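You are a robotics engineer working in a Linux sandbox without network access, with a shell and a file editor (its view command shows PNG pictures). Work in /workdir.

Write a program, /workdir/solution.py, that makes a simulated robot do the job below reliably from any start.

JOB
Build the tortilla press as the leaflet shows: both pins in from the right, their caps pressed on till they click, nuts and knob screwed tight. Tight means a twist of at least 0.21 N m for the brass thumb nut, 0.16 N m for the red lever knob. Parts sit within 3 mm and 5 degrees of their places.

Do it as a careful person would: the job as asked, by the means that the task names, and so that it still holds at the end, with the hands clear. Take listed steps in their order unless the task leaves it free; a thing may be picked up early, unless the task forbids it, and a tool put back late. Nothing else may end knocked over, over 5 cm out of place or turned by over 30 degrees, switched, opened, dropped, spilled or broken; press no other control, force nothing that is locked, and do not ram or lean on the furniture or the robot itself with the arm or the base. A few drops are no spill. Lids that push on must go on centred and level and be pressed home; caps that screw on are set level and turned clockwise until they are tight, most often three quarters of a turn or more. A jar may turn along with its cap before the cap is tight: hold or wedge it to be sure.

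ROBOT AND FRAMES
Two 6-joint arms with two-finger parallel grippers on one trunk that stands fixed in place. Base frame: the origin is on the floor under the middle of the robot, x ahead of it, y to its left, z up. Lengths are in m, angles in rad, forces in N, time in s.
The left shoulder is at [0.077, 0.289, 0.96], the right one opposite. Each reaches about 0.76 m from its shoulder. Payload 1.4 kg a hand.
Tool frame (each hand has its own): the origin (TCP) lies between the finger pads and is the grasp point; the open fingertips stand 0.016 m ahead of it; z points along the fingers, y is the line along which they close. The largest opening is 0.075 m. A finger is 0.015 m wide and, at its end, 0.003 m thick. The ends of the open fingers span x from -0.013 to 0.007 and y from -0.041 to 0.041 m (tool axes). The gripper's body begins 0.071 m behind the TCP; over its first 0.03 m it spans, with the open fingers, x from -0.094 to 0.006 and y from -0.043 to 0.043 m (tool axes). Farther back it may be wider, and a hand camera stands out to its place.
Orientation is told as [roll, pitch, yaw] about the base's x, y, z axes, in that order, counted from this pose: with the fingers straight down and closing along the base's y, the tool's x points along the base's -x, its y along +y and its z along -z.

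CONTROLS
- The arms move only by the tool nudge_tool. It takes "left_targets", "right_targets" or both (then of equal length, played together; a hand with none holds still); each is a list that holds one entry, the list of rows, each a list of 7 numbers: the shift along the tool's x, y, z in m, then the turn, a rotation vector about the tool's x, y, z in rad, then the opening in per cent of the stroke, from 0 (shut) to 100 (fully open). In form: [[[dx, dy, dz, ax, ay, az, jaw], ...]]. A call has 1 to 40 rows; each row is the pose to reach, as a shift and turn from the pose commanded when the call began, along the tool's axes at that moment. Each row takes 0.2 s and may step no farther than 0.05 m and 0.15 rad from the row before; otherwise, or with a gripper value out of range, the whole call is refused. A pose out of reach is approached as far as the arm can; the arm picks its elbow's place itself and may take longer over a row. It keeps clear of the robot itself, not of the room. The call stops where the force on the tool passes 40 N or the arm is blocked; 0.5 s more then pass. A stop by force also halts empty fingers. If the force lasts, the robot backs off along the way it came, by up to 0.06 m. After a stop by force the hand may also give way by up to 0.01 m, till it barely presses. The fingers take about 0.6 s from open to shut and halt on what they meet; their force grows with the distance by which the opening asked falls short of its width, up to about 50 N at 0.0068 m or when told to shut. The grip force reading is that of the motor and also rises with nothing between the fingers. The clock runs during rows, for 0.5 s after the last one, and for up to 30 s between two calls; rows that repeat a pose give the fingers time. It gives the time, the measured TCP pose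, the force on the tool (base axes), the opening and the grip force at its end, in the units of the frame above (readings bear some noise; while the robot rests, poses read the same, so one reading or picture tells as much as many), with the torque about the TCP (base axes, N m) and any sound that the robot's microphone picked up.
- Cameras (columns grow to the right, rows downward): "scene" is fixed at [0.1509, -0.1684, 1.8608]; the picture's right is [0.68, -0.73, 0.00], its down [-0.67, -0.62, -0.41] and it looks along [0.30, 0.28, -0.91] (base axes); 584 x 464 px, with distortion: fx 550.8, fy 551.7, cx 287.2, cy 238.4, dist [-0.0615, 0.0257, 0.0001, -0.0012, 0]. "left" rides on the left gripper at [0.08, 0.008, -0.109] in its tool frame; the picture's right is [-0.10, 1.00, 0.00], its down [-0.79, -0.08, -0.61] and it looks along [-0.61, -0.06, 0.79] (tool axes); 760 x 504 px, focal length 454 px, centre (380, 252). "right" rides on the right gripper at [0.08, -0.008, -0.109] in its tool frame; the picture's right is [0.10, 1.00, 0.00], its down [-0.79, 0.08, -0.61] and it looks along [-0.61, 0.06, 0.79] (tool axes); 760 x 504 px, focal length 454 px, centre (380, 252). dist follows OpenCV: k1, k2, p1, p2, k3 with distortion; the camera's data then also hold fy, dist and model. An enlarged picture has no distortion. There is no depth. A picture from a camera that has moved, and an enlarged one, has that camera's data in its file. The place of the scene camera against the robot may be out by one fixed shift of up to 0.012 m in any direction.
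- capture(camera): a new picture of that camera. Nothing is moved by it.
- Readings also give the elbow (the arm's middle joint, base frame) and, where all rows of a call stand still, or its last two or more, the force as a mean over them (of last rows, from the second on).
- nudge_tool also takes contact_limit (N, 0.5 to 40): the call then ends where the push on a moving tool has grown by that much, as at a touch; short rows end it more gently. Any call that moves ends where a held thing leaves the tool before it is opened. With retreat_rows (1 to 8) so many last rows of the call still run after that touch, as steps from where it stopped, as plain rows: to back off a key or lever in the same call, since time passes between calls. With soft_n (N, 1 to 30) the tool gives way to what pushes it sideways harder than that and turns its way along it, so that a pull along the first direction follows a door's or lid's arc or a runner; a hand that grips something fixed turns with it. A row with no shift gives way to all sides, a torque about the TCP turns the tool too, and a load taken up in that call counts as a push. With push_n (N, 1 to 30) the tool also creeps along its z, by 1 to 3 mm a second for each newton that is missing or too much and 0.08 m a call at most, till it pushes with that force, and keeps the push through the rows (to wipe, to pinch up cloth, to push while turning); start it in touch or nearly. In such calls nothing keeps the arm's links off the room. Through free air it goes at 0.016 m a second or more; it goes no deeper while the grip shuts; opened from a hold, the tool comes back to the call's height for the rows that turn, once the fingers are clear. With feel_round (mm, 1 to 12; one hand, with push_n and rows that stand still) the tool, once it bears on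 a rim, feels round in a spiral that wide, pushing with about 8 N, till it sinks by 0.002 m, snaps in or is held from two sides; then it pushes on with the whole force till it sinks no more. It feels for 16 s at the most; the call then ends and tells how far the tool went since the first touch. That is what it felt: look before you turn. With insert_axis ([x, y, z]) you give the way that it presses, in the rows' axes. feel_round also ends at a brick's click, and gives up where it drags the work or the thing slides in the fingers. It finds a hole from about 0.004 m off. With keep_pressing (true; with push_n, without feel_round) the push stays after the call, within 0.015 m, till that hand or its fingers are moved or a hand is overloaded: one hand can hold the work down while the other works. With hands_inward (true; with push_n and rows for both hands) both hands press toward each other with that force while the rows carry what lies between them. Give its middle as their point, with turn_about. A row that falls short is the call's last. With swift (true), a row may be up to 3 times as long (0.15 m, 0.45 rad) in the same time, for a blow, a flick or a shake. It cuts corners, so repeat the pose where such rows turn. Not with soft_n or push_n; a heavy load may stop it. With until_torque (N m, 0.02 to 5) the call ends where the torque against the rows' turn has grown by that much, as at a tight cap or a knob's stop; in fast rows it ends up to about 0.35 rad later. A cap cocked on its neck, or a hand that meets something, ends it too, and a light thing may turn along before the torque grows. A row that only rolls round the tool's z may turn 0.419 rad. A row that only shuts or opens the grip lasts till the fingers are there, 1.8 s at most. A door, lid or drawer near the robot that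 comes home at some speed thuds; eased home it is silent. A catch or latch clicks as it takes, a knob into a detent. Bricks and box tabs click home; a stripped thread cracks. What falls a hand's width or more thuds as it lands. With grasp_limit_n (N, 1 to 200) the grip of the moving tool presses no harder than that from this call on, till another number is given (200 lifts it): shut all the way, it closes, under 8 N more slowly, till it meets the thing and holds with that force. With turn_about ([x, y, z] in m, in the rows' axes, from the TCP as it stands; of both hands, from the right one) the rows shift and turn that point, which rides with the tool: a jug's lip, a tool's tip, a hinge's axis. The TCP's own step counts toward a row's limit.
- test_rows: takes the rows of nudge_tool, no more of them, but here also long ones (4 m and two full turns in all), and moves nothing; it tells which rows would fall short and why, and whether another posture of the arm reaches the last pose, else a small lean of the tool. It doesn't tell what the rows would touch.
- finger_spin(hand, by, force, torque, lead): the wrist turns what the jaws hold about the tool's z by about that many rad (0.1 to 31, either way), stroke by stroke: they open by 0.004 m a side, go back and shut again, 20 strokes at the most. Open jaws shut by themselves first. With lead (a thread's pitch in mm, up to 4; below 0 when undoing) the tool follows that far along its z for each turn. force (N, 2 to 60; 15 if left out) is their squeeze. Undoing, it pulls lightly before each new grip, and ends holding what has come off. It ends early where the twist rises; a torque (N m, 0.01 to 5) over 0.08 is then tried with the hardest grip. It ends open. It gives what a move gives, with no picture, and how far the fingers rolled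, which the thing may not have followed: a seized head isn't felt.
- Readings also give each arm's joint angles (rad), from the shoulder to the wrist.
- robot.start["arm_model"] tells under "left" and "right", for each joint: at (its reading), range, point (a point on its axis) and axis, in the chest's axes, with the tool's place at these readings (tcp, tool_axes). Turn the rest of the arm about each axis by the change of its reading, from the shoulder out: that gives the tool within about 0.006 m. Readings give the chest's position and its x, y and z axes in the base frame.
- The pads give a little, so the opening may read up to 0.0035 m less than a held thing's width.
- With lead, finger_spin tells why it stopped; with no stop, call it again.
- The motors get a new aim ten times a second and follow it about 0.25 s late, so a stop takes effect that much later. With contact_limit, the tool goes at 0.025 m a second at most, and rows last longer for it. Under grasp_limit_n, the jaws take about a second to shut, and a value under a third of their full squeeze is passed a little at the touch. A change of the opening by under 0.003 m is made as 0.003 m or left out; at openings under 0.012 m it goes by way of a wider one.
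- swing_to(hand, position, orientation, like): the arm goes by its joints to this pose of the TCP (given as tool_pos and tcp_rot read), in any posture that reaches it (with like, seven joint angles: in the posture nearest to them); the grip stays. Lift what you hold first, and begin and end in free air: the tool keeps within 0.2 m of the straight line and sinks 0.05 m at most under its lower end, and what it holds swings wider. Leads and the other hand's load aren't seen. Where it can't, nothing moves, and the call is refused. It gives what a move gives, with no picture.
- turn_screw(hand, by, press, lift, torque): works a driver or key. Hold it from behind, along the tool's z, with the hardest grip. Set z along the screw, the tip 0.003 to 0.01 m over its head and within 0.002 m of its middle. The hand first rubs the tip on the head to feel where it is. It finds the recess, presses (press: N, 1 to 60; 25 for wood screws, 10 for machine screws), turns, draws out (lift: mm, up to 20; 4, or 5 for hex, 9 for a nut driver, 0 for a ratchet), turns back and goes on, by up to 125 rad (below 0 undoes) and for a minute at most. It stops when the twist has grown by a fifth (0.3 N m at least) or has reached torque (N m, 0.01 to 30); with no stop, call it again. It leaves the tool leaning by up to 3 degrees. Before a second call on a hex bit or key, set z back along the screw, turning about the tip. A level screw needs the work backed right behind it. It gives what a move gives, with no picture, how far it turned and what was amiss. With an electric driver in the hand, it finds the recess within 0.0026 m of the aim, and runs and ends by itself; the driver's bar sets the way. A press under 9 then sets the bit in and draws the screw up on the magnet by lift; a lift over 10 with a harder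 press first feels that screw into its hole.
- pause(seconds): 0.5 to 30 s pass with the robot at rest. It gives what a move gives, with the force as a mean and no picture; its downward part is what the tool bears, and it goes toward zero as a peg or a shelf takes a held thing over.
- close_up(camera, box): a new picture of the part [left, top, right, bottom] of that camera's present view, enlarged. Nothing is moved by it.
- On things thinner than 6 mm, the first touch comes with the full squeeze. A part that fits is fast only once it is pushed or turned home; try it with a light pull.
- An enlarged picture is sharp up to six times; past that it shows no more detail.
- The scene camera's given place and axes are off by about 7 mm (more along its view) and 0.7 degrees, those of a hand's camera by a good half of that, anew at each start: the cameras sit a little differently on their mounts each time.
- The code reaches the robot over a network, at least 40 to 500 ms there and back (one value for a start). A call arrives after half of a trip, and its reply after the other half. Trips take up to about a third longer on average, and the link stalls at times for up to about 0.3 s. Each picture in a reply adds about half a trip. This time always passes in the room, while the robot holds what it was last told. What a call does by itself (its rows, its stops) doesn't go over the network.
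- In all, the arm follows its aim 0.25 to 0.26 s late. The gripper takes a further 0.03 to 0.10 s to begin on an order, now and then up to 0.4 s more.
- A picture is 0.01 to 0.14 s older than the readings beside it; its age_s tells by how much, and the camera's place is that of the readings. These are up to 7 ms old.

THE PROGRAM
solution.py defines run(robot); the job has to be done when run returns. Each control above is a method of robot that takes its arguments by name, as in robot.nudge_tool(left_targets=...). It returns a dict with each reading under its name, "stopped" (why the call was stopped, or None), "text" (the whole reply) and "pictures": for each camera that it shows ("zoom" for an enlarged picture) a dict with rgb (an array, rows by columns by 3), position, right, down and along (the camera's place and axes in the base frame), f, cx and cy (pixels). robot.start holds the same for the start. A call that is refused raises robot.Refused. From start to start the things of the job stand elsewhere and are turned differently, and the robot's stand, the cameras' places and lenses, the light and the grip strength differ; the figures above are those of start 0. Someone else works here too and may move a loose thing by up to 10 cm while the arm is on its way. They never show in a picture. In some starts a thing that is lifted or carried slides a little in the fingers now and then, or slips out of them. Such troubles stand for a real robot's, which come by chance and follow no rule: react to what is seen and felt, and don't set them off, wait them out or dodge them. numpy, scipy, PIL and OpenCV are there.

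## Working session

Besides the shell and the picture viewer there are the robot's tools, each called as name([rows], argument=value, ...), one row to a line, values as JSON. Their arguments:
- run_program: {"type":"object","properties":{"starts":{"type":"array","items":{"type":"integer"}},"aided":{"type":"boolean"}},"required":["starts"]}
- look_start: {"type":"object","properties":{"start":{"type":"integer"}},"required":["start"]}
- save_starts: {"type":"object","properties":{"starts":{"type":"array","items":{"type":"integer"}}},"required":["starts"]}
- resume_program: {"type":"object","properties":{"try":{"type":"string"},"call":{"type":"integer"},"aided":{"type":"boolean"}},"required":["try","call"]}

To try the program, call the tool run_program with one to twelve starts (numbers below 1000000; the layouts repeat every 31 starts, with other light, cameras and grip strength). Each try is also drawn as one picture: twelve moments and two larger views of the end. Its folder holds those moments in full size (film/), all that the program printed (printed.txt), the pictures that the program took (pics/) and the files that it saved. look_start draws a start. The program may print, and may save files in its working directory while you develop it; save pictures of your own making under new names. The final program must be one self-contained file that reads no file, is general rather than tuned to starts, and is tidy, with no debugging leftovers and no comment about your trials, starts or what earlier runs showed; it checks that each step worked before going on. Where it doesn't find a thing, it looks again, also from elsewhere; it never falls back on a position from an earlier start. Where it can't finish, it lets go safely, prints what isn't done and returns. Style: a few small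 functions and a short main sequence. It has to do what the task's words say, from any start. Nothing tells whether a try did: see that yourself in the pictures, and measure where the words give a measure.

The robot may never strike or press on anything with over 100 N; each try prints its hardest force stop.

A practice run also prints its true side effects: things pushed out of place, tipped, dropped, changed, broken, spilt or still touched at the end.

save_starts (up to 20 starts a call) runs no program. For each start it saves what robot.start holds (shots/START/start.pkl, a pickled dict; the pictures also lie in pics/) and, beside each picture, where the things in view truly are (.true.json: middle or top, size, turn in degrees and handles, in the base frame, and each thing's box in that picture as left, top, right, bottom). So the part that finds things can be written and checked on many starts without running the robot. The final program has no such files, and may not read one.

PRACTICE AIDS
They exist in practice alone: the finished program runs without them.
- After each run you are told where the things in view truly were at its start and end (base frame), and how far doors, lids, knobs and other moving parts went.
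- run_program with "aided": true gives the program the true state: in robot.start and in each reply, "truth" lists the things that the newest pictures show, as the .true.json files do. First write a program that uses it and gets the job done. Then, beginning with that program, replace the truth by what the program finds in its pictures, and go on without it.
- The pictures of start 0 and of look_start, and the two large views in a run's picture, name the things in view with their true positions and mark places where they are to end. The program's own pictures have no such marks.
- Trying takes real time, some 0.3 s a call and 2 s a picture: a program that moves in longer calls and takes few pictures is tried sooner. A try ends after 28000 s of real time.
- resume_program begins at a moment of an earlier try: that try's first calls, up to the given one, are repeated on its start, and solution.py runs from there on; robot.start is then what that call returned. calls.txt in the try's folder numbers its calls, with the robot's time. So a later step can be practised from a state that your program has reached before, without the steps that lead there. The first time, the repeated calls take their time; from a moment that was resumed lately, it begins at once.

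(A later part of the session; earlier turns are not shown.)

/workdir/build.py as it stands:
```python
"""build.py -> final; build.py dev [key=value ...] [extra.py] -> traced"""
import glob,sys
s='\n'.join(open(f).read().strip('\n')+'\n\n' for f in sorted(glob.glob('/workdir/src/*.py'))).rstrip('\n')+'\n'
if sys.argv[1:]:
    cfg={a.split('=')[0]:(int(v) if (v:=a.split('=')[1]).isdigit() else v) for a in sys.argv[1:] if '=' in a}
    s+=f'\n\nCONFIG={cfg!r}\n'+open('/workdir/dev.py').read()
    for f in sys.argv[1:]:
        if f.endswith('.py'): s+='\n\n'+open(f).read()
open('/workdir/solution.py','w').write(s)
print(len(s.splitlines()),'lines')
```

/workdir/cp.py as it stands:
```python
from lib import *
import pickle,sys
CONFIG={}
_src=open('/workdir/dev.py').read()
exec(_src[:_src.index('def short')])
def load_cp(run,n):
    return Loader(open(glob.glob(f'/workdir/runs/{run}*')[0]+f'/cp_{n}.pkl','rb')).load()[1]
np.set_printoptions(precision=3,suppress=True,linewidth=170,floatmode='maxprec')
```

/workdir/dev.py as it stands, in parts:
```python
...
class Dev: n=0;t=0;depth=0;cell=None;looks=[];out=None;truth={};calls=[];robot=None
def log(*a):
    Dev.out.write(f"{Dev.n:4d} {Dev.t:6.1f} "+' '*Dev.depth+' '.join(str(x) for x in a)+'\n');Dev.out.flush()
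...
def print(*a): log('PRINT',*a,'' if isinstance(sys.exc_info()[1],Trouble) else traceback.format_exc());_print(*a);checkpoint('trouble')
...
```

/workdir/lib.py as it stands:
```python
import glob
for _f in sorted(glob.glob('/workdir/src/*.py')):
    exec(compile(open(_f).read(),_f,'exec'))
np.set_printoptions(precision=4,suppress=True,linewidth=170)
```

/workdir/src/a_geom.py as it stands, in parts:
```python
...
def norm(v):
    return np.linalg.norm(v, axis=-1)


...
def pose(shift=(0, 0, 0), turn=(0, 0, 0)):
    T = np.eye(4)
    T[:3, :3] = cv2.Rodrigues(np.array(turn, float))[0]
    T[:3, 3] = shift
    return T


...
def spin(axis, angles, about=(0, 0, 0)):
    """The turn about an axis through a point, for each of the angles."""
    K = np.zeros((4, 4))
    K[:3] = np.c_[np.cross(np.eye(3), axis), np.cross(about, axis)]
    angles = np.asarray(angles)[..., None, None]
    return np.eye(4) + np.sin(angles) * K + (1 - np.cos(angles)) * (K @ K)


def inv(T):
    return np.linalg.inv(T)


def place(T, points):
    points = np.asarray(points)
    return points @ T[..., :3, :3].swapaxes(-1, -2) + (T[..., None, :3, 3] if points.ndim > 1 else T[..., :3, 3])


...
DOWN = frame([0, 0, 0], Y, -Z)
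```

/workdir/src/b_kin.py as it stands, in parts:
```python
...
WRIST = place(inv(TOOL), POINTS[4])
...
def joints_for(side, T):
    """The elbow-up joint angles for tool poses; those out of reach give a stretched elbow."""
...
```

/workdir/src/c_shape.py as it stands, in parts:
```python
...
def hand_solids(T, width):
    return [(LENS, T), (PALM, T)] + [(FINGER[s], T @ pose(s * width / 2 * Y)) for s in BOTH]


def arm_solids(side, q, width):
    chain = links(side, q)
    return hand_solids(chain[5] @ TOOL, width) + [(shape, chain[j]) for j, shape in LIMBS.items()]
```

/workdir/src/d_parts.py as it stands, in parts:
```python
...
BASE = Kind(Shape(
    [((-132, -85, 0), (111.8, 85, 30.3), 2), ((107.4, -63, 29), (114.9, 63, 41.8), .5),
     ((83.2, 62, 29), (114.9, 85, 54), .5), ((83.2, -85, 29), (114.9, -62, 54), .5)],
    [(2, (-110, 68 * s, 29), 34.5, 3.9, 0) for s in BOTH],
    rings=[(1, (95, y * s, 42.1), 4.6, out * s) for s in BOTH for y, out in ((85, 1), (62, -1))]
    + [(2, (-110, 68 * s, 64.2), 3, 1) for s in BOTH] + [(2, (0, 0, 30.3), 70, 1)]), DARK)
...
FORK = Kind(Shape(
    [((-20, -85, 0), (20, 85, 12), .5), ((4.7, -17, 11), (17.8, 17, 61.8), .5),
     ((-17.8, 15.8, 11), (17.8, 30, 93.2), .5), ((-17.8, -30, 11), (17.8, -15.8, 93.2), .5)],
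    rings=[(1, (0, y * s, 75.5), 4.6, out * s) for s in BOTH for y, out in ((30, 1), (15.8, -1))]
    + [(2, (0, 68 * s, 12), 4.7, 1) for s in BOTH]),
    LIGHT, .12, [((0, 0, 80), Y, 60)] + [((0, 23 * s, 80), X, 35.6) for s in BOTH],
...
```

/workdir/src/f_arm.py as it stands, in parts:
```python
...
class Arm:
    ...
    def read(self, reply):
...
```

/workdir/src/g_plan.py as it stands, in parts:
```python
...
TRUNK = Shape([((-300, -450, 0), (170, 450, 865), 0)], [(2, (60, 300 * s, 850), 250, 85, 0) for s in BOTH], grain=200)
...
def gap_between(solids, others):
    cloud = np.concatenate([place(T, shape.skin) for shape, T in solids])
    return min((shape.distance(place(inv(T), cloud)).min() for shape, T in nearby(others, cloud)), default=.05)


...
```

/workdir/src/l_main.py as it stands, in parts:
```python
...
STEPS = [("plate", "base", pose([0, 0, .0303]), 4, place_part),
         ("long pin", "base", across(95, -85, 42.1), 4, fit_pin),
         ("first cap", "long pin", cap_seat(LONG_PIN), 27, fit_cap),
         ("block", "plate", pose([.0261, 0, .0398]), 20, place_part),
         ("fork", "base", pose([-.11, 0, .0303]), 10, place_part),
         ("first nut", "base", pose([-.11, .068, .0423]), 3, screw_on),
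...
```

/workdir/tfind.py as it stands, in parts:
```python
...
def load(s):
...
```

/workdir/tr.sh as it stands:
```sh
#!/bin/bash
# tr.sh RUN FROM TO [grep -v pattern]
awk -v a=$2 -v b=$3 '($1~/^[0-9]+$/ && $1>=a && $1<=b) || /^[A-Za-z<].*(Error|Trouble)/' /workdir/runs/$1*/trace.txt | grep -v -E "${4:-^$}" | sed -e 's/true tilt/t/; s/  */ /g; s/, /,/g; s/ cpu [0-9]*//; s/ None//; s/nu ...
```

View /tmp/m.png

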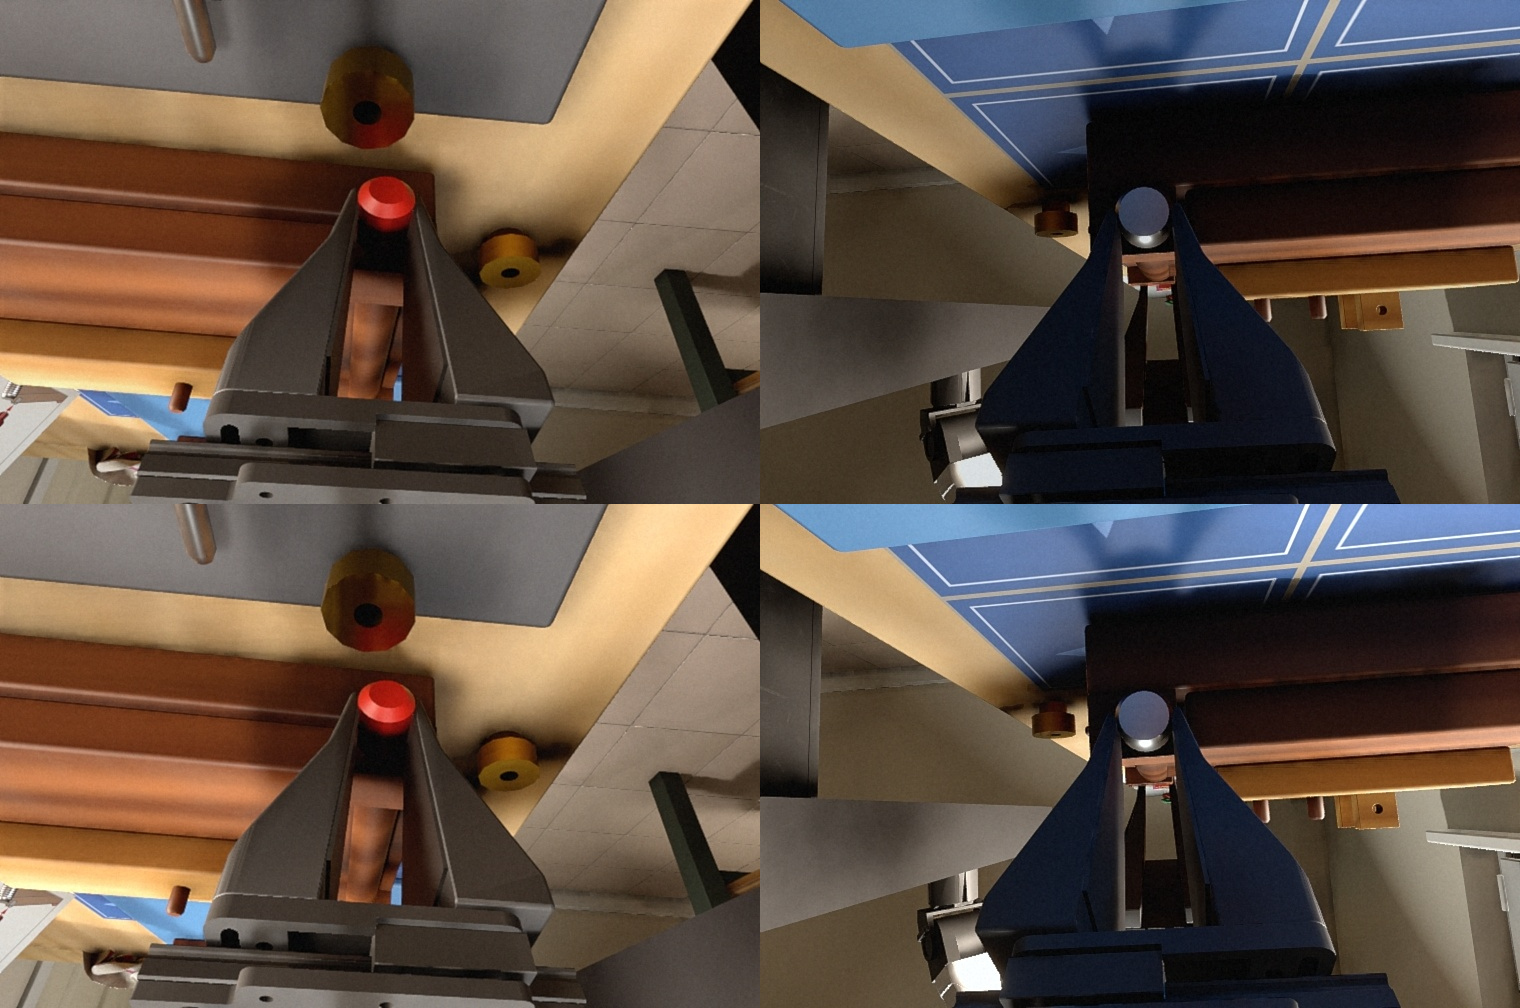

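```bash
cd /workdir; cat > /tmp/t11.py <<'E'
import sys,re;sys.path.insert(0,'/workdir')
from cp import *
np.set_printoptions(precision=1,suppress=True,floatmode='fixed')
for s in (62,63,64,65,67,68,69,70,72,75,76,77):
    run=f'030_start{s}'
    L=pickle.load(open(f'/workdir/runs/{run}/looks.pkl','rb'));C={c[0]:c for c in pickle.load(open(f'/workdir/runs/{run}/calls.pkl','rb'))}
    tr=open(f'/workdir/runs/{run}/trace.txt').read().splitlines()
    ends=[(int(l.split()[0]),'right' if ' nudge r' in l else 'left') for l in tr if 'heard: snap' in l]+[(325,'right')]*(s==63)
    for (n,side),name,pin in zip(ends,('first cap','second cap'),('long pin','short pin')):
        ls=[l for l in L if l['name']==name and l['n']<n]
        out=[]
        for l in (ls[-2],ls[-1]):
            T=l['all'][name];P=l['all'][pin];B=l['all']['base']
            caps=[t for t in l['truth'] if 'cap' in t['name']];b=[t for t in l['truth'] if t['name']=='press base']
            if not caps or not b: out.append('-');continue
            t=min(caps,key=lambda t:norm(T[:3,3]-t['centre']))
            ax=(inv(B)@T)[:3,2]
            out.append(f"true yaw {(t['yaw']-b[0]['yaw']+180)%180-90:.0f} tilt {t['tilt']-90} bel {np.degrees(-ax[0]):.1f} {np.degrees(ax[2]):.1f}")
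        l=ls[-1];loc=inv(l['tool'])@l['all'][name];r=C[n-2][3];
        R=(l['all'][name])[:3,:3];tq=inv(l['all']['base'][:3,:3])@np.array(r[side+'_wrist_torque'])
        print(s,name[0],side[0],'F',round(norm(C[n][3][side+'_contact_force'])),'|',' | '.join(out),'| axis in tool',np.round(loc[:3,2],1),'site',place(loc,[0,0,.011])*1e3,'T',np.round(tq,2).tolist())
E
OMP_NUM_THREADS=1 python /tmp/t11.py
```

```text
62 f l F 10 | true yaw 0 tilt 0 bel 0.3 -0.2 | true yaw 1 tilt 0 bel 0.6 -0.1 | axis in tool [-1.0  0.0 -0.3] site [ 0.4 -0.1 10.9] T [0.06, 0.0, 0.06]
62 s r F 21 | true yaw 4 tilt 1 bel 0.3 -0.7 | true yaw 1 tilt 0 bel 0.4 0.3 | axis in tool [-1.0  0.0 -0.3] site [-1.1  0.1 10.8] T [-0.19, -0.01, -0.06]
63 f r F 27 | true yaw 2 tilt 1 bel 0.0 -0.1 | true yaw 4 tilt 1 bel 0.2 -0.6 | axis in tool [ 1.0 -0.0 -0.3] site [ 0.0  0.3 10.0] T [-0.06, 0.07, 0.32]
64 f l F 19 | true yaw -4 tilt 0 bel 0.1 -0.3 | true yaw -4 tilt 0 bel -0.2 -0.3 | axis in tool [ 0.7  0.0 -0.7] site [ 1.2 -0.0 14.0] T [0.17, 0.02, 0.02]
64 s l F 16 | true yaw -3 tilt 0 bel -0.3 -0.3 | true yaw -2 tilt 0 bel 1.2 -0.1 | axis in tool [ 0.7  0.0 -0.7] site [ 1.4  0.0 15.1] T [0.18, -0.0, 0.01]
65 f l F 16 | true yaw 1 tilt 0 bel -0.1 -0.4 | true yaw 2 tilt -1 bel 0.1 -0.1 | axis in tool [-1.0 -0.0 -0.3] site [ 0.4  0.1 11.9] T [0.13, 0.0, 0.0]
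65 s l F 20 | true yaw -1 tilt 0 bel -0.1 0.1 | true yaw 2 tilt 0 bel 0.2 0.5 | axis in tool [ 0.7  0.0 -0.7] site [ 1.3  0.0 13.0] T [0.2, 0.02, 0.02]
67 f l F 21 | true yaw -2 tilt 0 bel 0.1 0.2 | true yaw -7 tilt -1 bel 0.5 0.5 | axis in tool [ 0.9 -0.0 -0.5] site [ 0.6  0.1 17.1] T [0.23, -0.02, -0.02]
67 s l F 15 | true yaw 2 tilt 1 bel -0.2 -0.1 | true yaw 2 tilt 1 bel 0.3 -0.2 | axis in tool [ 0.9 -0.0 -0.5] site [ 0.5  0.2 14.8] T [0.11, 0.0, -0.05]
68 f l F 17 | true yaw 1 tilt 0 bel 0.0 -0.3 | true yaw 0 tilt 0 bel 0.3 -0.0 | axis in tool [-1.0 -0.0  0.3] site [-1.2  0.1 10.8] T [0.11, -0.03, 0.07]
68 s l F 15 | true yaw 3 tilt -1 bel -0.2 0.4 | true yaw 3 tilt -1 bel 0.2 0.3 | axis in tool [-1.0  0.0  0.0] site [ 0.5 -0.1  9.0] T [0.0, -0.03, -0.02]
69 f r F 16 | true yaw 1 tilt 0 bel 0.3 -0.1 | true yaw 1 tilt 0 bel 0.3 -0.3 | axis in tool [-1.0  0.0  0.3] site [-0.2 -0.1 11.1] T [-0.12, 0.01, -0.09]
69 s r F 18 | true yaw -1 tilt 1 bel -0.4 -0.5 | true yaw -1 tilt 1 bel 0.2 -0.9 | axis in tool [-0.9 -0.0 -0.5] site [-0.8  0.0 11.8] T [-0.08, -0.03, 0.06]
70 f r F 18 | true yaw 2 tilt 0 bel 0.2 -0.3 | true yaw 1 tilt 0 bel -0.3 -0.3 | axis in tool [ 0.7 -0.0 -0.7] site [ 0.6  0.2 15.1] T [0.13, 0.02, 0.05]
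70 s r F 32 | true yaw 0 tilt 0 bel -0.3 0.0 | true yaw -1 tilt 0 bel -0.9 0.1 | axis in tool [-1.0 -0.0 -0.3] site [-1.0  0.1 13.4] T [0.14, -0.02, -0.18]
72 f l F 15 | true yaw -3 tilt 0 bel -0.2 0.1 | true yaw -1 tilt 0 bel 0.0 0.2 | axis in tool [ 0.9 -0.0 -0.5] site [-1.6  0.4 19.5] T [0.17, -0.01, 0.0]
72 s l F 19 | true yaw -4 tilt 1 bel 0.6 -0.3 | true yaw -1 tilt 0 bel 0.8 0.2 | axis in tool [ 0.9 -0.0 -0.5] site [ 0.2  0.2 16.2] T [0.29, -0.02, -0.02]
75 f l F 11 | true yaw 0 tilt 0 bel -0.1 0.2 | true yaw 2 tilt 0 bel -0.3 0.3 | axis in tool [ 0.7  0.0 -0.7] site [-0.2 -0.1 13.1] T [0.05, -0.01, -0.01]
75 s r F 17 | true yaw -1 tilt 0 bel 0.5 -0.0 | true yaw 0 tilt 0 bel 0.6 0.2 | axis in tool [-0.9  0.0 -0.5] site [-0.4 -0.1  9.0] T [-0.18, 0.05, -0.03]
76 f l F 20 | true yaw 2 tilt 0 bel -0.1 -0.0 | true yaw 8 tilt -1 bel -0.1 0.4 | axis in tool [ 0.9  0.0 -0.5] site [-4.7  0.1 16.0] T [0.17, 0.01, -0.03]
76 s l F 14 | true yaw 0 tilt 0 bel 0.2 0.1 | true yaw 2 tilt 0 bel 0.1 0.5 | axis in tool [ 0.9  0.0 -0.5] site [-0.2  0.1 17.2] T [0.19, 0.03, -0.01]
77 f l F 20 | true yaw 0 tilt 0 bel 0.0 0.2 | true yaw 0 tilt 0 bel -0.6 0.5 | axis in tool [ 0.7  0.0 -0.7] site [ 2.1  0.1 13.0] T [0.16, -0.02, -0.02]
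77 s l F 14 | true yaw -1 tilt 0 bel -0.8 0.4 | true yaw 0 tilt 0 bel -0.7 0.7 | axis in tool [ 0.7  0.0 -0.7] site [-0.9 -0.0 13.2] T [0.11, 0.02, -0.03]
```

```bash
cd /workdir; cat > exp_f.py <<'E'
def experiment(robot):
    C=pickle.load(open('/workdir/runs/030_start63/calls.pkl','rb'))
    def show(n):
        robot.capture(camera='scene')
        log(n,[(t['name'],t['centre'],t['yaw'],t['tilt']) for t in Dev.truth if t['name'] in('long pin','red pin cap')][:2])
    for n,name,k,r in C:
        if 305<n<=325:
            getattr(robot,name)(**k)
            if n in(319,323):
                for a in(.06,-.12,.18,-.24,.12):
                    robot.nudge_tool(right_targets=[[[0,0,0,0,0,a/2,0],[0,0,0,0,0,a,0],[0,0,0,0,0,a,0]]]);show((n,a))
E
python build.py dev exp_f.py
```

```text
2166 lines
```

resume_program(try="030_start63", call=305, aided=true)

```text
start 63: the program ran to its end; ended at 715 s after 40 calls; force stops 0; side effects: press hinge is still touched; press hinge cap is still touched; press base is still touched; picture: runs/032_start63/film.png
truly, at the start (base frame, m): press base middle [0.455, 0.063, 0.772], turned 89.0 degrees; pressing plate middle [0.457, 0.271, 0.774], turned -90.0 degrees; pressure block middle [0.313, 0.328, 0.759], turned -172.0 degrees; lever fork middle [0.555, -0.17, 0.795], turned -90.0 degrees; press lever middle [0.435, 0.448, 0.768], turned -89.0 degrees; long pin middle [0.465, -0.181, 0.764], turned 0.0 degrees; short pin middle [0.405, -0.121, 0.764], turned 0.0 degrees; red pin cap middle [0.404, -0.21, 0.757], turned 180.0 degrees; red pin cap middle [0.404, -0.265, 0.757], turned 180.0 degrees; brass thumb nut middle [0.288, 0.023, 0.75], turned 159.0 degrees; brass thumb nut middle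 [0.359, -0.065, 0.758], turned 118.0 degrees; red lever knob middle [0.334, -0.228, 0.765], turned 103.0 degrees; blue prep board middle [0.436, 0.353, 0.744], turned -89.0 degrees; black prep board middle [0.45, -0.18, 0.752], turned -90.0 degrees; red peg middle [0.36, -0.765, 0.748], turned -6.0 degrees; green peg middle [0.365, -0.82, 0.748], turned 5.0 degrees
truly, at the end (base frame, m): press base middle [0.455, 0.063, 0.772], turned 89.0 degrees; pressing plate middle [0.434, 0.063, 0.796], turned 89.0 degrees; pressure block middle [0.313, 0.328, 0.759], turned -172.0 degrees; lever fork middle [0.554, -0.17, 0.795], turned -90.0 degrees; press lever middle [0.435, 0.448, 0.768], turned -89.0 degrees; long pin middle [0.352, 0.065, 0.782], turned -2.0 degrees; short pin middle [0.405, -0.121, 0.764], turned 0.0 degrees; red pin cap middle [0.35, -0.035, 0.782], turned -174.0 degrees; red pin cap middle [0.403, -0.265, 0.757], turned 180.0 degrees; brass thumb nut middle [0.288, 0.023, 0.75], turned 159.0 degrees; brass thumb nut middle [0.358, -0.065, 0.758], turned 117.0 degrees; red lever knob middle [0.336, -0.227, 0.765], turned 38.0 degrees; black prep board middle [0.449, -0.18, 0.752], turned -90.0 degrees; blue prep board middle [0.436, 0.353, 0.744], turned -89.0 degrees; press leaflet middle [0.755, 0.118, 0.873], turned -80.0 degrees
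calls 40 time 714.7 cpu 1
```

```bash
cd /workdir; cut -c1-200 runs/032_start63/trace.txt | tail -36
```

```text
   7  678.0 . nudge l 2  w17.7 g54.0 F[2.0, 8.1, -2.2] T[0.15, 0.01, -0.05] 
   8  679.2 . nudge r 2  w16.8 g54.1 F[1.4, -9.8, 2.5] T[0.04, 0.05, 0.16] 
   9  680.5 . nudge l 2  w17.7 g53.8 F[-1.3, 11.1, -0.9] T[0.14, -0.04, -0.09] 
  10  681.9 . nudge r 2  w16.8 g54.2 F[-0.2, -13.3, 2.5] T[0.02, 0.01, 0.16] 
  11  683.1 . nudge l 2  w17.7 g54.0 F[-1.6, 13.1, -3.5] T[0.16, -0.01, -0.03] 
  12  684.4 . nudge r 2  w16.8 g53.5 F[-1.0, -15.2, 2.6] T[0.0, 0.03, 0.18] 
  13  685.6 . nudge l 2  w17.7 g53.9 F[-1.5, 16.0, -4.3] T[0.21, -0.03, -0.02] 
  14  686.9 . nudge r 2  w16.8 g53.8 F[1.2, -18.8, 2.0] T[0.05, 0.03, 0.25] 
  15  688.4 . nudge r 3  w16.8 g53.5 F[-4.1, -21.2, -2.4] T[0.01, -0.14, 0.28] 
  16  688.4 (319, 0.06) [('long pin', [0.352, 0.065, 0.782], -3.0, 90), ('red pin cap', [0.35, -0.036, 0.781], -177.0, 91)]
  17  690.5 . nudge r 3  w16.8 g54.3 F[1.6, -19.1, 2.4] T[0.07, 0.12, -0.25] 
  18  690.5 (319, -0.12) [('long pin', [0.352, 0.065, 0.782], -3.0, 90), ('red pin cap', [0.351, -0.035, 0.781], -173.0, 91)]
  19  692.5 . nudge r 3  w16.8 g54.0 F[-5.1, -19.5, -0.1] T[0.02, -0.11, 0.35] 
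  20  692.5 (319, 0.18) [('long pin', [0.352, 0.065, 0.782], -3.0, 90), ('red pin cap', [0.349, -0.036, 0.781], 180.0, 91)]
  21  694.5 . nudge r 3  w17.0 g53.9 F[0.1, -18.5, 7.1] T[0.14, 0.23, -0.43] 
  22  694.5 (319, -0.24) [('long pin', [0.352, 0.065, 0.782], -2.0, 90), ('red pin cap', [0.351, -0.035, 0.781], -171.0, 92)]
  23  696.5 . nudge r 3  w16.8 g53.8 F[-3.3, -21.2, 1.6] T[0.1, -0.07, 0.27] 
  24  696.5 (319, 0.12) [('long pin', [0.352, 0.065, 0.782], -2.0, 90), ('red pin cap', [0.35, -0.035, 0.782], -174.0, 91)]
  25  698.3 . nudge l 2  w17.7 g54.7 F[-1.1, 18.1, -2.9] T[0.19, -0.02, -0.07] 
  26  699.6 . nudge r 2  w16.8 g54.0 F[-2.9, -22.9, 1.5] T[0.05, -0.05, 0.28] 
  27  700.8 . nudge l 2  w17.7 g53.2 F[-1.2, 21.8, -2.5] T[0.25, 0.0, -0.02] 
  28  702.1 . nudge r 2  w16.8 g54.3 F[-5.3, -26.5, -1.5] T[0.0, -0.24, 0.25] 
  29  703.6 . nudge r 3  w16.8 g54.3 F[-4.8, -26.2, -0.8] T[-0.02, -0.15, 0.36] 
  30  703.6 (323, 0.06) [('long pin', [0.352, 0.065, 0.782], -2.0, 90), ('red pin cap', [0.35, -0.035, 0.782], -176.0, 91)]
  31  705.5 . nudge r 3  w16.8 g54.3 F[0.8, -24.3, 3.1] T[0.05, 0.08, -0.26] 
  32  705.5 (323, -0.12) [('long pin', [0.352, 0.065, 0.782], -2.0, 90), ('red pin cap', [0.35, -0.035, 0.782], -172.0, 92)]
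  33  707.6 . nudge r 3  w16.8 g54.1 F[-2.8, -24.6, 3.1] T[0.02, -0.1, 0.36] 
  34  707.6 (323, 0.18) [('long pin', [0.352, 0.065, 0.782], -3.0, 90), ('red pin cap', [0.349, -0.036, 0.782], -179.0, 91)]
  35  709.6 . nudge r 3  w17.0 g54.0 F[-1.0, -26.2, 2.4] T[0.03, 0.19, -0.47] 
  36  709.6 (323, -0.24) [('long pin', [0.352, 0.065, 0.782], -2.0, 90), ('red pin cap', [0.351, -0.035, 0.782], -169.0, 92)]
  37  711.5 . nudge r 3  w16.8 g54.2 F[-3.9, -28.1, 0.0] T[0.02, -0.04, 0.31] 
  38  711.5 (323, 0.12) [('long pin', [0.352, 0.065, 0.782], -2.0, 90), ('red pin cap', [0.35, -0.035, 0.782], -173.0, 92)]
  39  713.4 . nudge l 2  w17.7 g53.7 F[0.9, 23.5, -2.1] T[0.33, 0.05, 0.0] 
  40  714.7 . nudge r 2  w16.8 g54.2 F[-4.9, -30.8, -1.0] T[0.0, -0.26, 0.23] 
  40  714.7 PRINT calls 40 time 714.7 cpu 1 NoneType: None
```

```bash
cd /workdir; sed -n '/^def hand_solids/,/^def arm_solids/p' src/c_shape.py; grep -n -B2 -A12 "^TIP\|^FINGER" src/c_shape.py | head -60; cat > /tmp/t12.py <<'E'
import sys,re;sys.path.insert(0,'/workdir')
from cp import *
np.set_printoptions(precision=1,suppress=True,floatmode='fixed')
for s in (62,63,64,65,67,68,69,70,72,75,76,77):
    run=f'030_start{s}'
    L=pickle.load(open(f'/workdir/runs/{run}/looks.pkl','rb'));C={c[0]:c for c in pickle.load(open(f'/workdir/runs/{run}/calls.pkl','rb'))}
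    tr=open(f'/workdir/runs/{run}/trace.txt').read().splitlines()
    ends=[(int(l.split()[0]),'right' if ' nudge r' in l else 'left') for l in tr if 'heard: snap' in l]+[(325,'right')]*(s==63)
    for (n,side),name,pin,mate,kind in zip(ends,('first cap','second cap'),('long pin','short pin'),('base','fork'),(BASE,FORK)):
        l=[l for l in L if l['name']==name and l['n']<n][-1]
        loc=inv(l['tool'])@l['all'][name]
        st=[x for x in STEPS if x[0]==pin][0][2]@[x for x in STEPS if x[0]==name][0][2]
        S=l['all'][mate]@st;T=inv(S)@l['all'][name];S=S@spin(Z,np.arctan2(T[1,0],T[0,0]))
        tool=S@inv(loc)
        print(s,name[0],'F',round(norm(C[n][3][side+'_contact_force'])),np.round(loc[:3,2],2).tolist(),'gap',round(gap_between(hand_solids(tool,l['width']+.001),[(kind.shape,l['all'][mate])])*1e3,1), 'down',np.round(inv(l['all'][mate][:3,:3])@tool[:3,2],2).tolist())
E
OMP_NUM_THREADS=1 python /tmp/t12.py
```

```text
def hand_solids(T, width):
    return [(LENS, T), (PALM, T)] + [(FINGER[s], T @ pose(s * width / 2 * Y)) for s in BOTH]


def arm_solids(side, q, width):
127-
128-
129:TIP = .015
130:FINGER, FINGER_EDGES = ({s: make(s) for s in BOTH} for make in (finger, finger_edges))
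131-PALM = Shape([((-96, -48, -90), (7, 48, -71), 0)], [(2, (-44, 0, -200), 112, 31, 0)], grain=18)
132-LENS = Shape([((64, -24, -126), (96, 24, -93), 0)], grain=14,
133-             hulls=[[*product((-20,), (-12, 12), (-175, -135)), *product((80,), (-18, 18), (-130, -108))]])
134-LIMBS = {1: Shape(rods=[(2, (20, 0, -30), 335, 48, 0), (1, (20, -70, 264), 140, 48, 0)], grain=35),
135-         2: Shape(hulls=[[*rod_corners(0, (-20, 0, 264), 40, 46), *rod_corners(0, (265, 0, 324), 40, 42)]], grain=35),
136-         3: Shape([((230, -42, 215), (305, 42, 360), 0)], [(0, (300, 0, 255), 55, 36, 0)], grain=30)}
137-
138-
139-def hand_solids(T, width):
140-    return [(LENS, T), (PALM, T)] + [(FINGER[s], T @ pose(s * width / 2 * Y)) for s in BOTH]
141-
142-
62 f F 10 [-0.96, 0.0, -0.26] gap 6.7 down [0.49, -0.26, -0.83]
62 s F 21 [-0.96, 0.0, -0.26] gap 5.1 down [-0.0, -0.26, -0.96]
63 f F 27 [0.97, -0.01, -0.26] gap 0.4 down [-0.03, -0.26, -0.97]
64 f F 19 [0.7, 0.01, -0.71] gap 8.2 down [0.36, -0.71, -0.61]
64 s F 16 [0.69, 0.0, -0.72] gap 8.8 down [0.0, -0.72, -0.69]
65 f F 16 [-0.97, -0.01, -0.25] gap 7.0 down [0.26, -0.25, -0.93]
65 s F 20 [0.7, 0.0, -0.71] gap 7.3 down [0.0, -0.71, -0.7]
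67 f F 21 [0.86, -0.0, -0.51] gap 7.4 down [0.01, -0.51, -0.86]
67 s F 15 [0.86, -0.01, -0.51] gap 4.2 down [-0.21, -0.51, -0.83]
68 f F 17 [-0.96, -0.01, 0.28] gap 2.7 down [0.47, 0.28, -0.83]
68 s F 15 [-1.0, 0.01, 0.01] gap 7.1 down [0.02, 0.01, -1.0]
69 f F 16 [-0.96, 0.01, 0.27] gap 3.4 down [0.48, 0.27, -0.83]
69 s F 18 [-0.87, -0.02, -0.49] gap 5.4 down [0.02, -0.49, -0.87]
70 f F 18 [0.7, -0.01, -0.71] gap 9.5 down [0.17, -0.71, -0.68]
70 s F 32 [-0.97, -0.0, -0.26] gap 5.8 down [-0.84, -0.26, -0.48]
72 f F 15 [0.86, -0.01, -0.5] gap 9.8 down [-0.0, -0.5, -0.86]
72 s F 19 [0.85, -0.0, -0.52] gap 6.8 down [0.01, -0.52, -0.85]
75 f F 11 [0.71, 0.0, -0.71] gap 8.6 down [0.18, -0.71, -0.68]
75 s F 17 [-0.86, 0.0, -0.51] gap 4.5 down [0.01, -0.51, -0.86]
76 f F 20 [0.86, 0.0, -0.51] gap 10.8 down [0.0, -0.51, -0.86]
76 s F 14 [0.86, 0.01, -0.51] gap 7.4 down [0.01, -0.51, -0.86]
77 f F 20 [0.7, 0.0, -0.72] gap 7.0 down [0.19, -0.72, -0.67]
77 s F 14 [0.7, 0.01, -0.72] gap 8.9 down [0.01, -0.72, -0.7]
```

```bash
cd /workdir; cat > /tmp/t13.py <<'E'
import sys,re;sys.path.insert(0,'/workdir')
from cp import *
np.set_printoptions(precision=3,suppress=True)
for s,n in ((67,954),(67,960),(76,858),(76,864)):
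    C={c[0]:c for c in pickle.load(open(f'/workdir/runs/030_start{s}/calls.pkl','rb'))}
    r=C[n][3];Q={}
    for side in('left','right'):
        T=pose(r[side+'_tool_pos'],Rotation.from_euler('xyz',r[side+'_tcp_rot']).as_rotvec())@DOWN;Q[side]=joints_for(side,T)
        print(s,n,side,T[:3,3],T[:3,2],Q[side],r[side+'_elbow'])
    A=arm_solids('left',Q['left'],.045);B=arm_solids('right',Q['right'],.02)
    print(' trunk',[round(gap_between([a],[(TRUNK,np.eye(4))])*1e3) for a in A])
    print(' other',[round(gap_between([a],B)*1e3) for a in A])
    print(' self',[[round(gap_between([a],[b])*1e3) for b in A[4:]] for a in A[:4]])
E
OMP_NUM_THREADS=1 python /tmp/t13.py; sed -n '/^def arm_solids/,$p' src/c_shape.py; cat ed.py; head -20 src/a_geom.py
```

```text
67 954 left [0.167 0.061 0.96 ] [ 0.667  0.039 -0.744] [-1.717  0.044  0.59  -0.453  0.713 -1.277] [0.0553, 0.2691, 1.224]
67 954 right [0.329 0.088 0.856] [-0.014  0.662 -0.75 ] [ 0.856  0.508  0.224 -1.311  0.46   0.618] [0.157, -0.1879, 1.1909]
 trunk [142, 83, 72, 76, -72, 44, 128]
 other [91, 130, 146, 128, 50, 154, 145]
 self [[50, 1, -28], [50, -22, -37], [50, 50, 32], [50, 50, 29]]
67 960 left [0.167 0.061 0.959] [ 0.666  0.041 -0.744] [-1.716  0.044  0.591 -0.454  0.712 -1.279] [0.0549, 0.268, 1.2239]
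67 960 right [0.329 0.088 0.856] [-0.012  0.662 -0.75 ] [ 0.857  0.507  0.224 -1.312  0.458  0.617] [0.157, -0.1879, 1.1909]
 trunk [142, 83, 71, 75, -72, 44, 127]
 other [90, 131, 146, 128, 50, 154, 145]
 self [[50, 1, -28], [50, -22, -37], [50, 50, 32], [50, 50, 29]]
76 858 left [0.173 0.099 0.965] [ 0.883  0.196 -0.427] [-1.661  0.285  0.435 -0.149  1.038  0.605] [0.051, 0.2061, 1.2131]
76 858 right [ 0.325 -0.02   0.861] [-0.029  0.717 -0.697] [ 0.623  0.244  0.601 -1.361  0.642  0.872] [0.1279, -0.2511, 1.216]
 trunk [41, 84, 73, 114, -66, 60, 97]
 other [50, 50, 50, 143, 50, 158, 143]
 self [[35, 22, -19], [50, -15, -37], [134, 50, 30], [128, 86, 37]]
76 864 left [0.172 0.101 0.961] [ 0.883  0.194 -0.427] [-1.664  0.287  0.452 -0.165  1.037  0.595] [0.051, 0.206, 1.213]
76 864 right [ 0.325 -0.02   0.861] [-0.029  0.717 -0.697] [ 0.623  0.244  0.602 -1.361  0.642  0.872] [0.1279, -0.2511, 1.216]
 trunk [39, 79, 69, 110, -66, 59, 93]
 other [50, 50, 50, 144, 50, 161, 146]
 self [[34, 23, -19], [50, -15, -37], [133, 50, 30], [128, 86, 38]]
def arm_solids(side, q, width):
    chain = links(side, q)
    return hand_solids(chain[5] @ TOOL, width) + [(shape, chain[j]) for j, shape in LIMBS.items()]

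def sub(f,a,b):
    f=glob.glob(f'/workdir/src/{f}_*.py')[0] if len(f)==1 else f
    s=open(f).read();assert s.count(a)>=1,(f,a);open(f,'w').write(s.replace(a,b,1))
def put(f,start,end,text):
    f=glob.glob(f'/workdir/src/{f}_*.py')[0]
    s=open(f).read();a=s.index(start);b=s.index(end,a+1) if end else len(s);open(f,'w').write(s[:a]+text+s[b:])
import glob
"""Builds the tortilla press with two soft arms, guided by the cameras on their hands.

Models of the parts are fitted to the edges in each picture. One Kalman filter holds the poses of the
parts together with the errors of the arms and cameras. Grasps, regrasps and paths are planned on it.
"""
from contextlib import suppress
from functools import cache, partial
from itertools import product

import cv2
import numpy as np
from scipy.linalg import block_diag
from scipy.spatial import ConvexHull
from scipy.spatial.distance import cdist
from scipy.spatial.transform import Rotation

X, Y, Z = np.eye(3)
MM, DEG = .001, np.pi / 180
BOTH = (-1, 1)
TABLE, BOARD = .74, .748
```

```bash
cd /workdir; cat > /tmp/t14.py <<'E'
import sys,re;sys.path.insert(0,'/workdir')
from cp import *
np.set_printoptions(precision=3,suppress=True)
rows=[]
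for f in sorted(glob.glob('/workdir/runs/0[23]*/calls.pkl')):
    for n,name,k,r in pickle.load(open(f,'rb')):
        if 'left_tool_pos' not in r: continue
        for side in('left','right'):
            if side+'_targets' not in k: continue
            T=pose(r[side+'_tool_pos'],Rotation.from_euler('xyz',r[side+'_tcp_rot']).as_rotvec())@DOWN
            w=place(T,WRIST)
            bad="robot's body" in r['text']
            if w[0]<.2 and abs(w[1])<.2 or bad:
                q=joints_for(side,T);P=np.concatenate([place(S,sh.skin) for sh,S in arm_solids(side,q,.05)])
                P=P[abs(P[:,1])<.05]
                if len(P): rows.append((P[:,0].min(),f.split('/')[3],n,side,bad,P[P[:,0].argmin()],w))
rows.sort(key=lambda r:r[0])
for r in rows[:16]+[r for r in rows[16:] if r[4]]: print(*r[1:])
E
OMP_NUM_THREADS=1 python /tmp/t14.py
```

```text
029_start40 676 left True [-0.037  0.019  1.11 ] [0.021 0.097 1.033]
030_start67 956 left True [-0.027 -0.001  1.155] [0.023 0.052 1.054]
030_start67 958 left True [-0.027 -0.001  1.155] [0.023 0.052 1.054]
030_start67 954 left True [-0.027 -0.001  1.155] [0.024 0.051 1.054]
030_start67 960 left True [-0.026 -0.001  1.155] [0.024 0.052 1.054]
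030_start76 913 left False [-0.026  0.007  1.133] [0.025 0.064 1.035]
029_start45 382 right False [-0.021  0.041  1.066] [0.017 0.08  1.102]
029_start43 1013 right False [-0.019 -0.043  0.996] [ 0.033 -0.01   1.111]
029_start32 2345 right True [-0.019 -0.025  1.065] [ 0.028 -0.061  1.098]
029_start45 606 left False [-0.019  0.05   0.965] [0.042 0.012 1.074]
029_start32 2347 right True [-0.019 -0.024  1.065] [ 0.028 -0.06   1.097]
029_start32 2343 right True [-0.019 -0.026  1.066] [ 0.028 -0.061  1.1  ]
029_start32 2341 right True [-0.018 -0.026  1.067] [ 0.029 -0.06   1.101]
030_start76 862 left True [-0.014 -0.04   1.066] [0.034 0.025 1.031]
030_start76 864 left True [-0.014 -0.04   1.066] [0.034 0.025 1.03 ]
030_start76 860 left True [-0.014 -0.042  1.067] [0.034 0.024 1.031]
030_start76 858 left True [-0.013 -0.043  1.07 ] [0.035 0.023 1.035]
```

```bash
cd /workdir; cat > /tmp/t15.py <<'E'
import sys,pickle,numpy as np,re
for s in (62,64,65,67,68,69,70,72,75,76,77):
    run=f'030_start{s}'
    L=pickle.load(open(f'/workdir/runs/{run}/looks.pkl','rb'))
    tr=open(f'/workdir/runs/{run}/trace.txt').read().splitlines()
    st={l.split('do_step ')[1].strip():int(l.split()[0]) for l in tr if '> do_step' in l}
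    def off(pin,mate,a,b):
        v=[]
        for l in L:
            T={t['name']:t for t in l['truth']}
            if a<=l['n']<=b and pin in T and mate in T:
                y=np.radians(T[mate]['yaw']+90);v.append((np.array(T[pin]['centre'])-T[mate]['centre'])[:2]@[-np.sin(y),np.cos(y)]*1e3)
        return f'{np.mean(v):.1f}' if v else '-'
    e=L[-1]['n']
    print(s,'long',off('long pin','press base',st['first cap']-4,st['first cap']+9),off('long pin','press base',st['block']-4,st['fork']),off('long pin','press base',e-30,e),
      'short',off('short pin','lever fork',st['second cap']-4,st['second cap']+9),off('short pin','lever fork',st['knob']-4,st['knob']+30),off('short pin','lever fork',e-60,e))
E
python /tmp/t15.py; W=150 ./tr.sh 030_start69 1214 1228 'see|park'
```

```text
1214 2908.8 . l 5 w33.8 g0.0 F[1.6,0.1,-0.8] T[0.01,0.02,0.01] 
1215 2909.8 . r 2 w17.7 g55.2 F[-2.0,-4.4,1.6] T[-0.06,-0.04,0.04] 
1216 2910.9 . r 2 w17.7 g55.1 F[0.5,-4.9,1.3] T[-0.04,0.0,0.05] 
1216 2910.9 > let_go right
1217 2911.9 . r 2 w17.7 g55.0 F[1.2,-0.7,0.9] T[-0.03,0.04,0.0] 
1218 2913.3 . r 4 w34.6 g0.0 F[-0.13,-0.37,0.39] T[-0.03,-0.01,-0.01] 
1219 2915.0 . r 5 w34.6 g0.0 F[1.4,-0.3,-1.5] T[-0.02,-0.05,-0.06] 
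1219 2915.0 < press_cap offset [-0.3 0.0 -3.6] turn [0.1 1.8 0.0]
1219 2915.0 < fit_cap offset [-0.0 0.0 0.0] turn [-0.0 -0.0 -0.0]
1219 2915.0 > verify seat of second cap
1219 2915.0 > inspect second cap
1220 2922.7 . r 35 w34.6 g0.1 F[-0.37,0.29,-0.57] T[0.02,0.0,-0.03] 
1221 2931.9 . l 40 w33.8 g0.1 F[-1.07,1.15,-0.2] T[-0.02,0.01,0.0] 
1223 2938.1 . l 23 w33.8 g0.1 F[0.17,-0.19,0.72] T[0.0,0.0,-0.01] 
1224 2938.1 < inspect True
1224 2938.1 < verify offset [-0.4 0.2 -0.1] turn [-0.0 -0.1 -0.0]
1224 2938.1 < do_step offset [-0.4 0.2 -0.1] turn [-0.0 -0.1 -0.0]
1224 2938.1 == checkpoint do_step
1224 2938.1 > do_step seat of knob
1224 2938.1 > screw_on seat of knob
1224 2938.1 > place_part seat of knob
1224 2938.1 > fetch knob
1224 2938.1 > locate knob
1224 2938.1 > inspect knob
1225 2944.7 . l 28 w33.8 g0.0 F[0.16,0.02,-0.37] T[-0.02,-0.03,0.0] 
1226 2950.3 . r 23 w34.6 g0.1 F[-0.08,-0.1,0.23] T[0.0,-0.01,0.07] 
1227 2950.3 > recheck right knob
1227 2950.3 < recheck False
1228 2957.0 . r 22 w34.6 g0.0 F[-0.25,-0.62,-0.06] T[0.02,0.0,0.0] Traceback (most recent call last):
  File "/tmp/t15.py", line 15, in <module>
    print(s,'long',off('long pin','press base',st['first cap']-4,st['first cap']+9),off('long pin','press base',st['block']-4,st['fork']),off('long pin','press base',e-30,e),
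                                               ~~^^^^^^^^^^^^^
KeyError: 'first cap'
```

```bash
cd /workdir; sed -i "s/l.split('do_step ')\[1\]/l.split('seat of ')[1]/" /tmp/t15.py; python /tmp/t15.py
```

```text
62 long -1.2 -0.2 -1.2 short -2.0 -2.0 -1.0
64 long -3.2 -2.2 -2.2 short -2.0 -3.0 -2.1
65 long 0.6 -1.3 -1.0 short -1.9 -1.0 -2.1
67 long -0.2 -1.4 -2.6 short -1.0 -2.0 -1.8
68 long -4.2 -2.2 -1.2 short -1.0 0.0 -1.0
69 long 0.0 0.0 -0.2 short 0.0 0.0 -2.4
70 long -1.0 -0.0 -1.6 short -1.0 -1.1 -0.9
72 long -3.4 -1.4 -1.6 short -1.0 -1.0 -1.3
75 long -2.6 -2.4 -1.4 short -3.0 -3.0 -2.2
76 long -1.6 -2.6 -1.6 short -1.0 -1.0 -1.6
77 long -2.6 -1.6 -1.6 short -1.0 -1.0 -1.0
```

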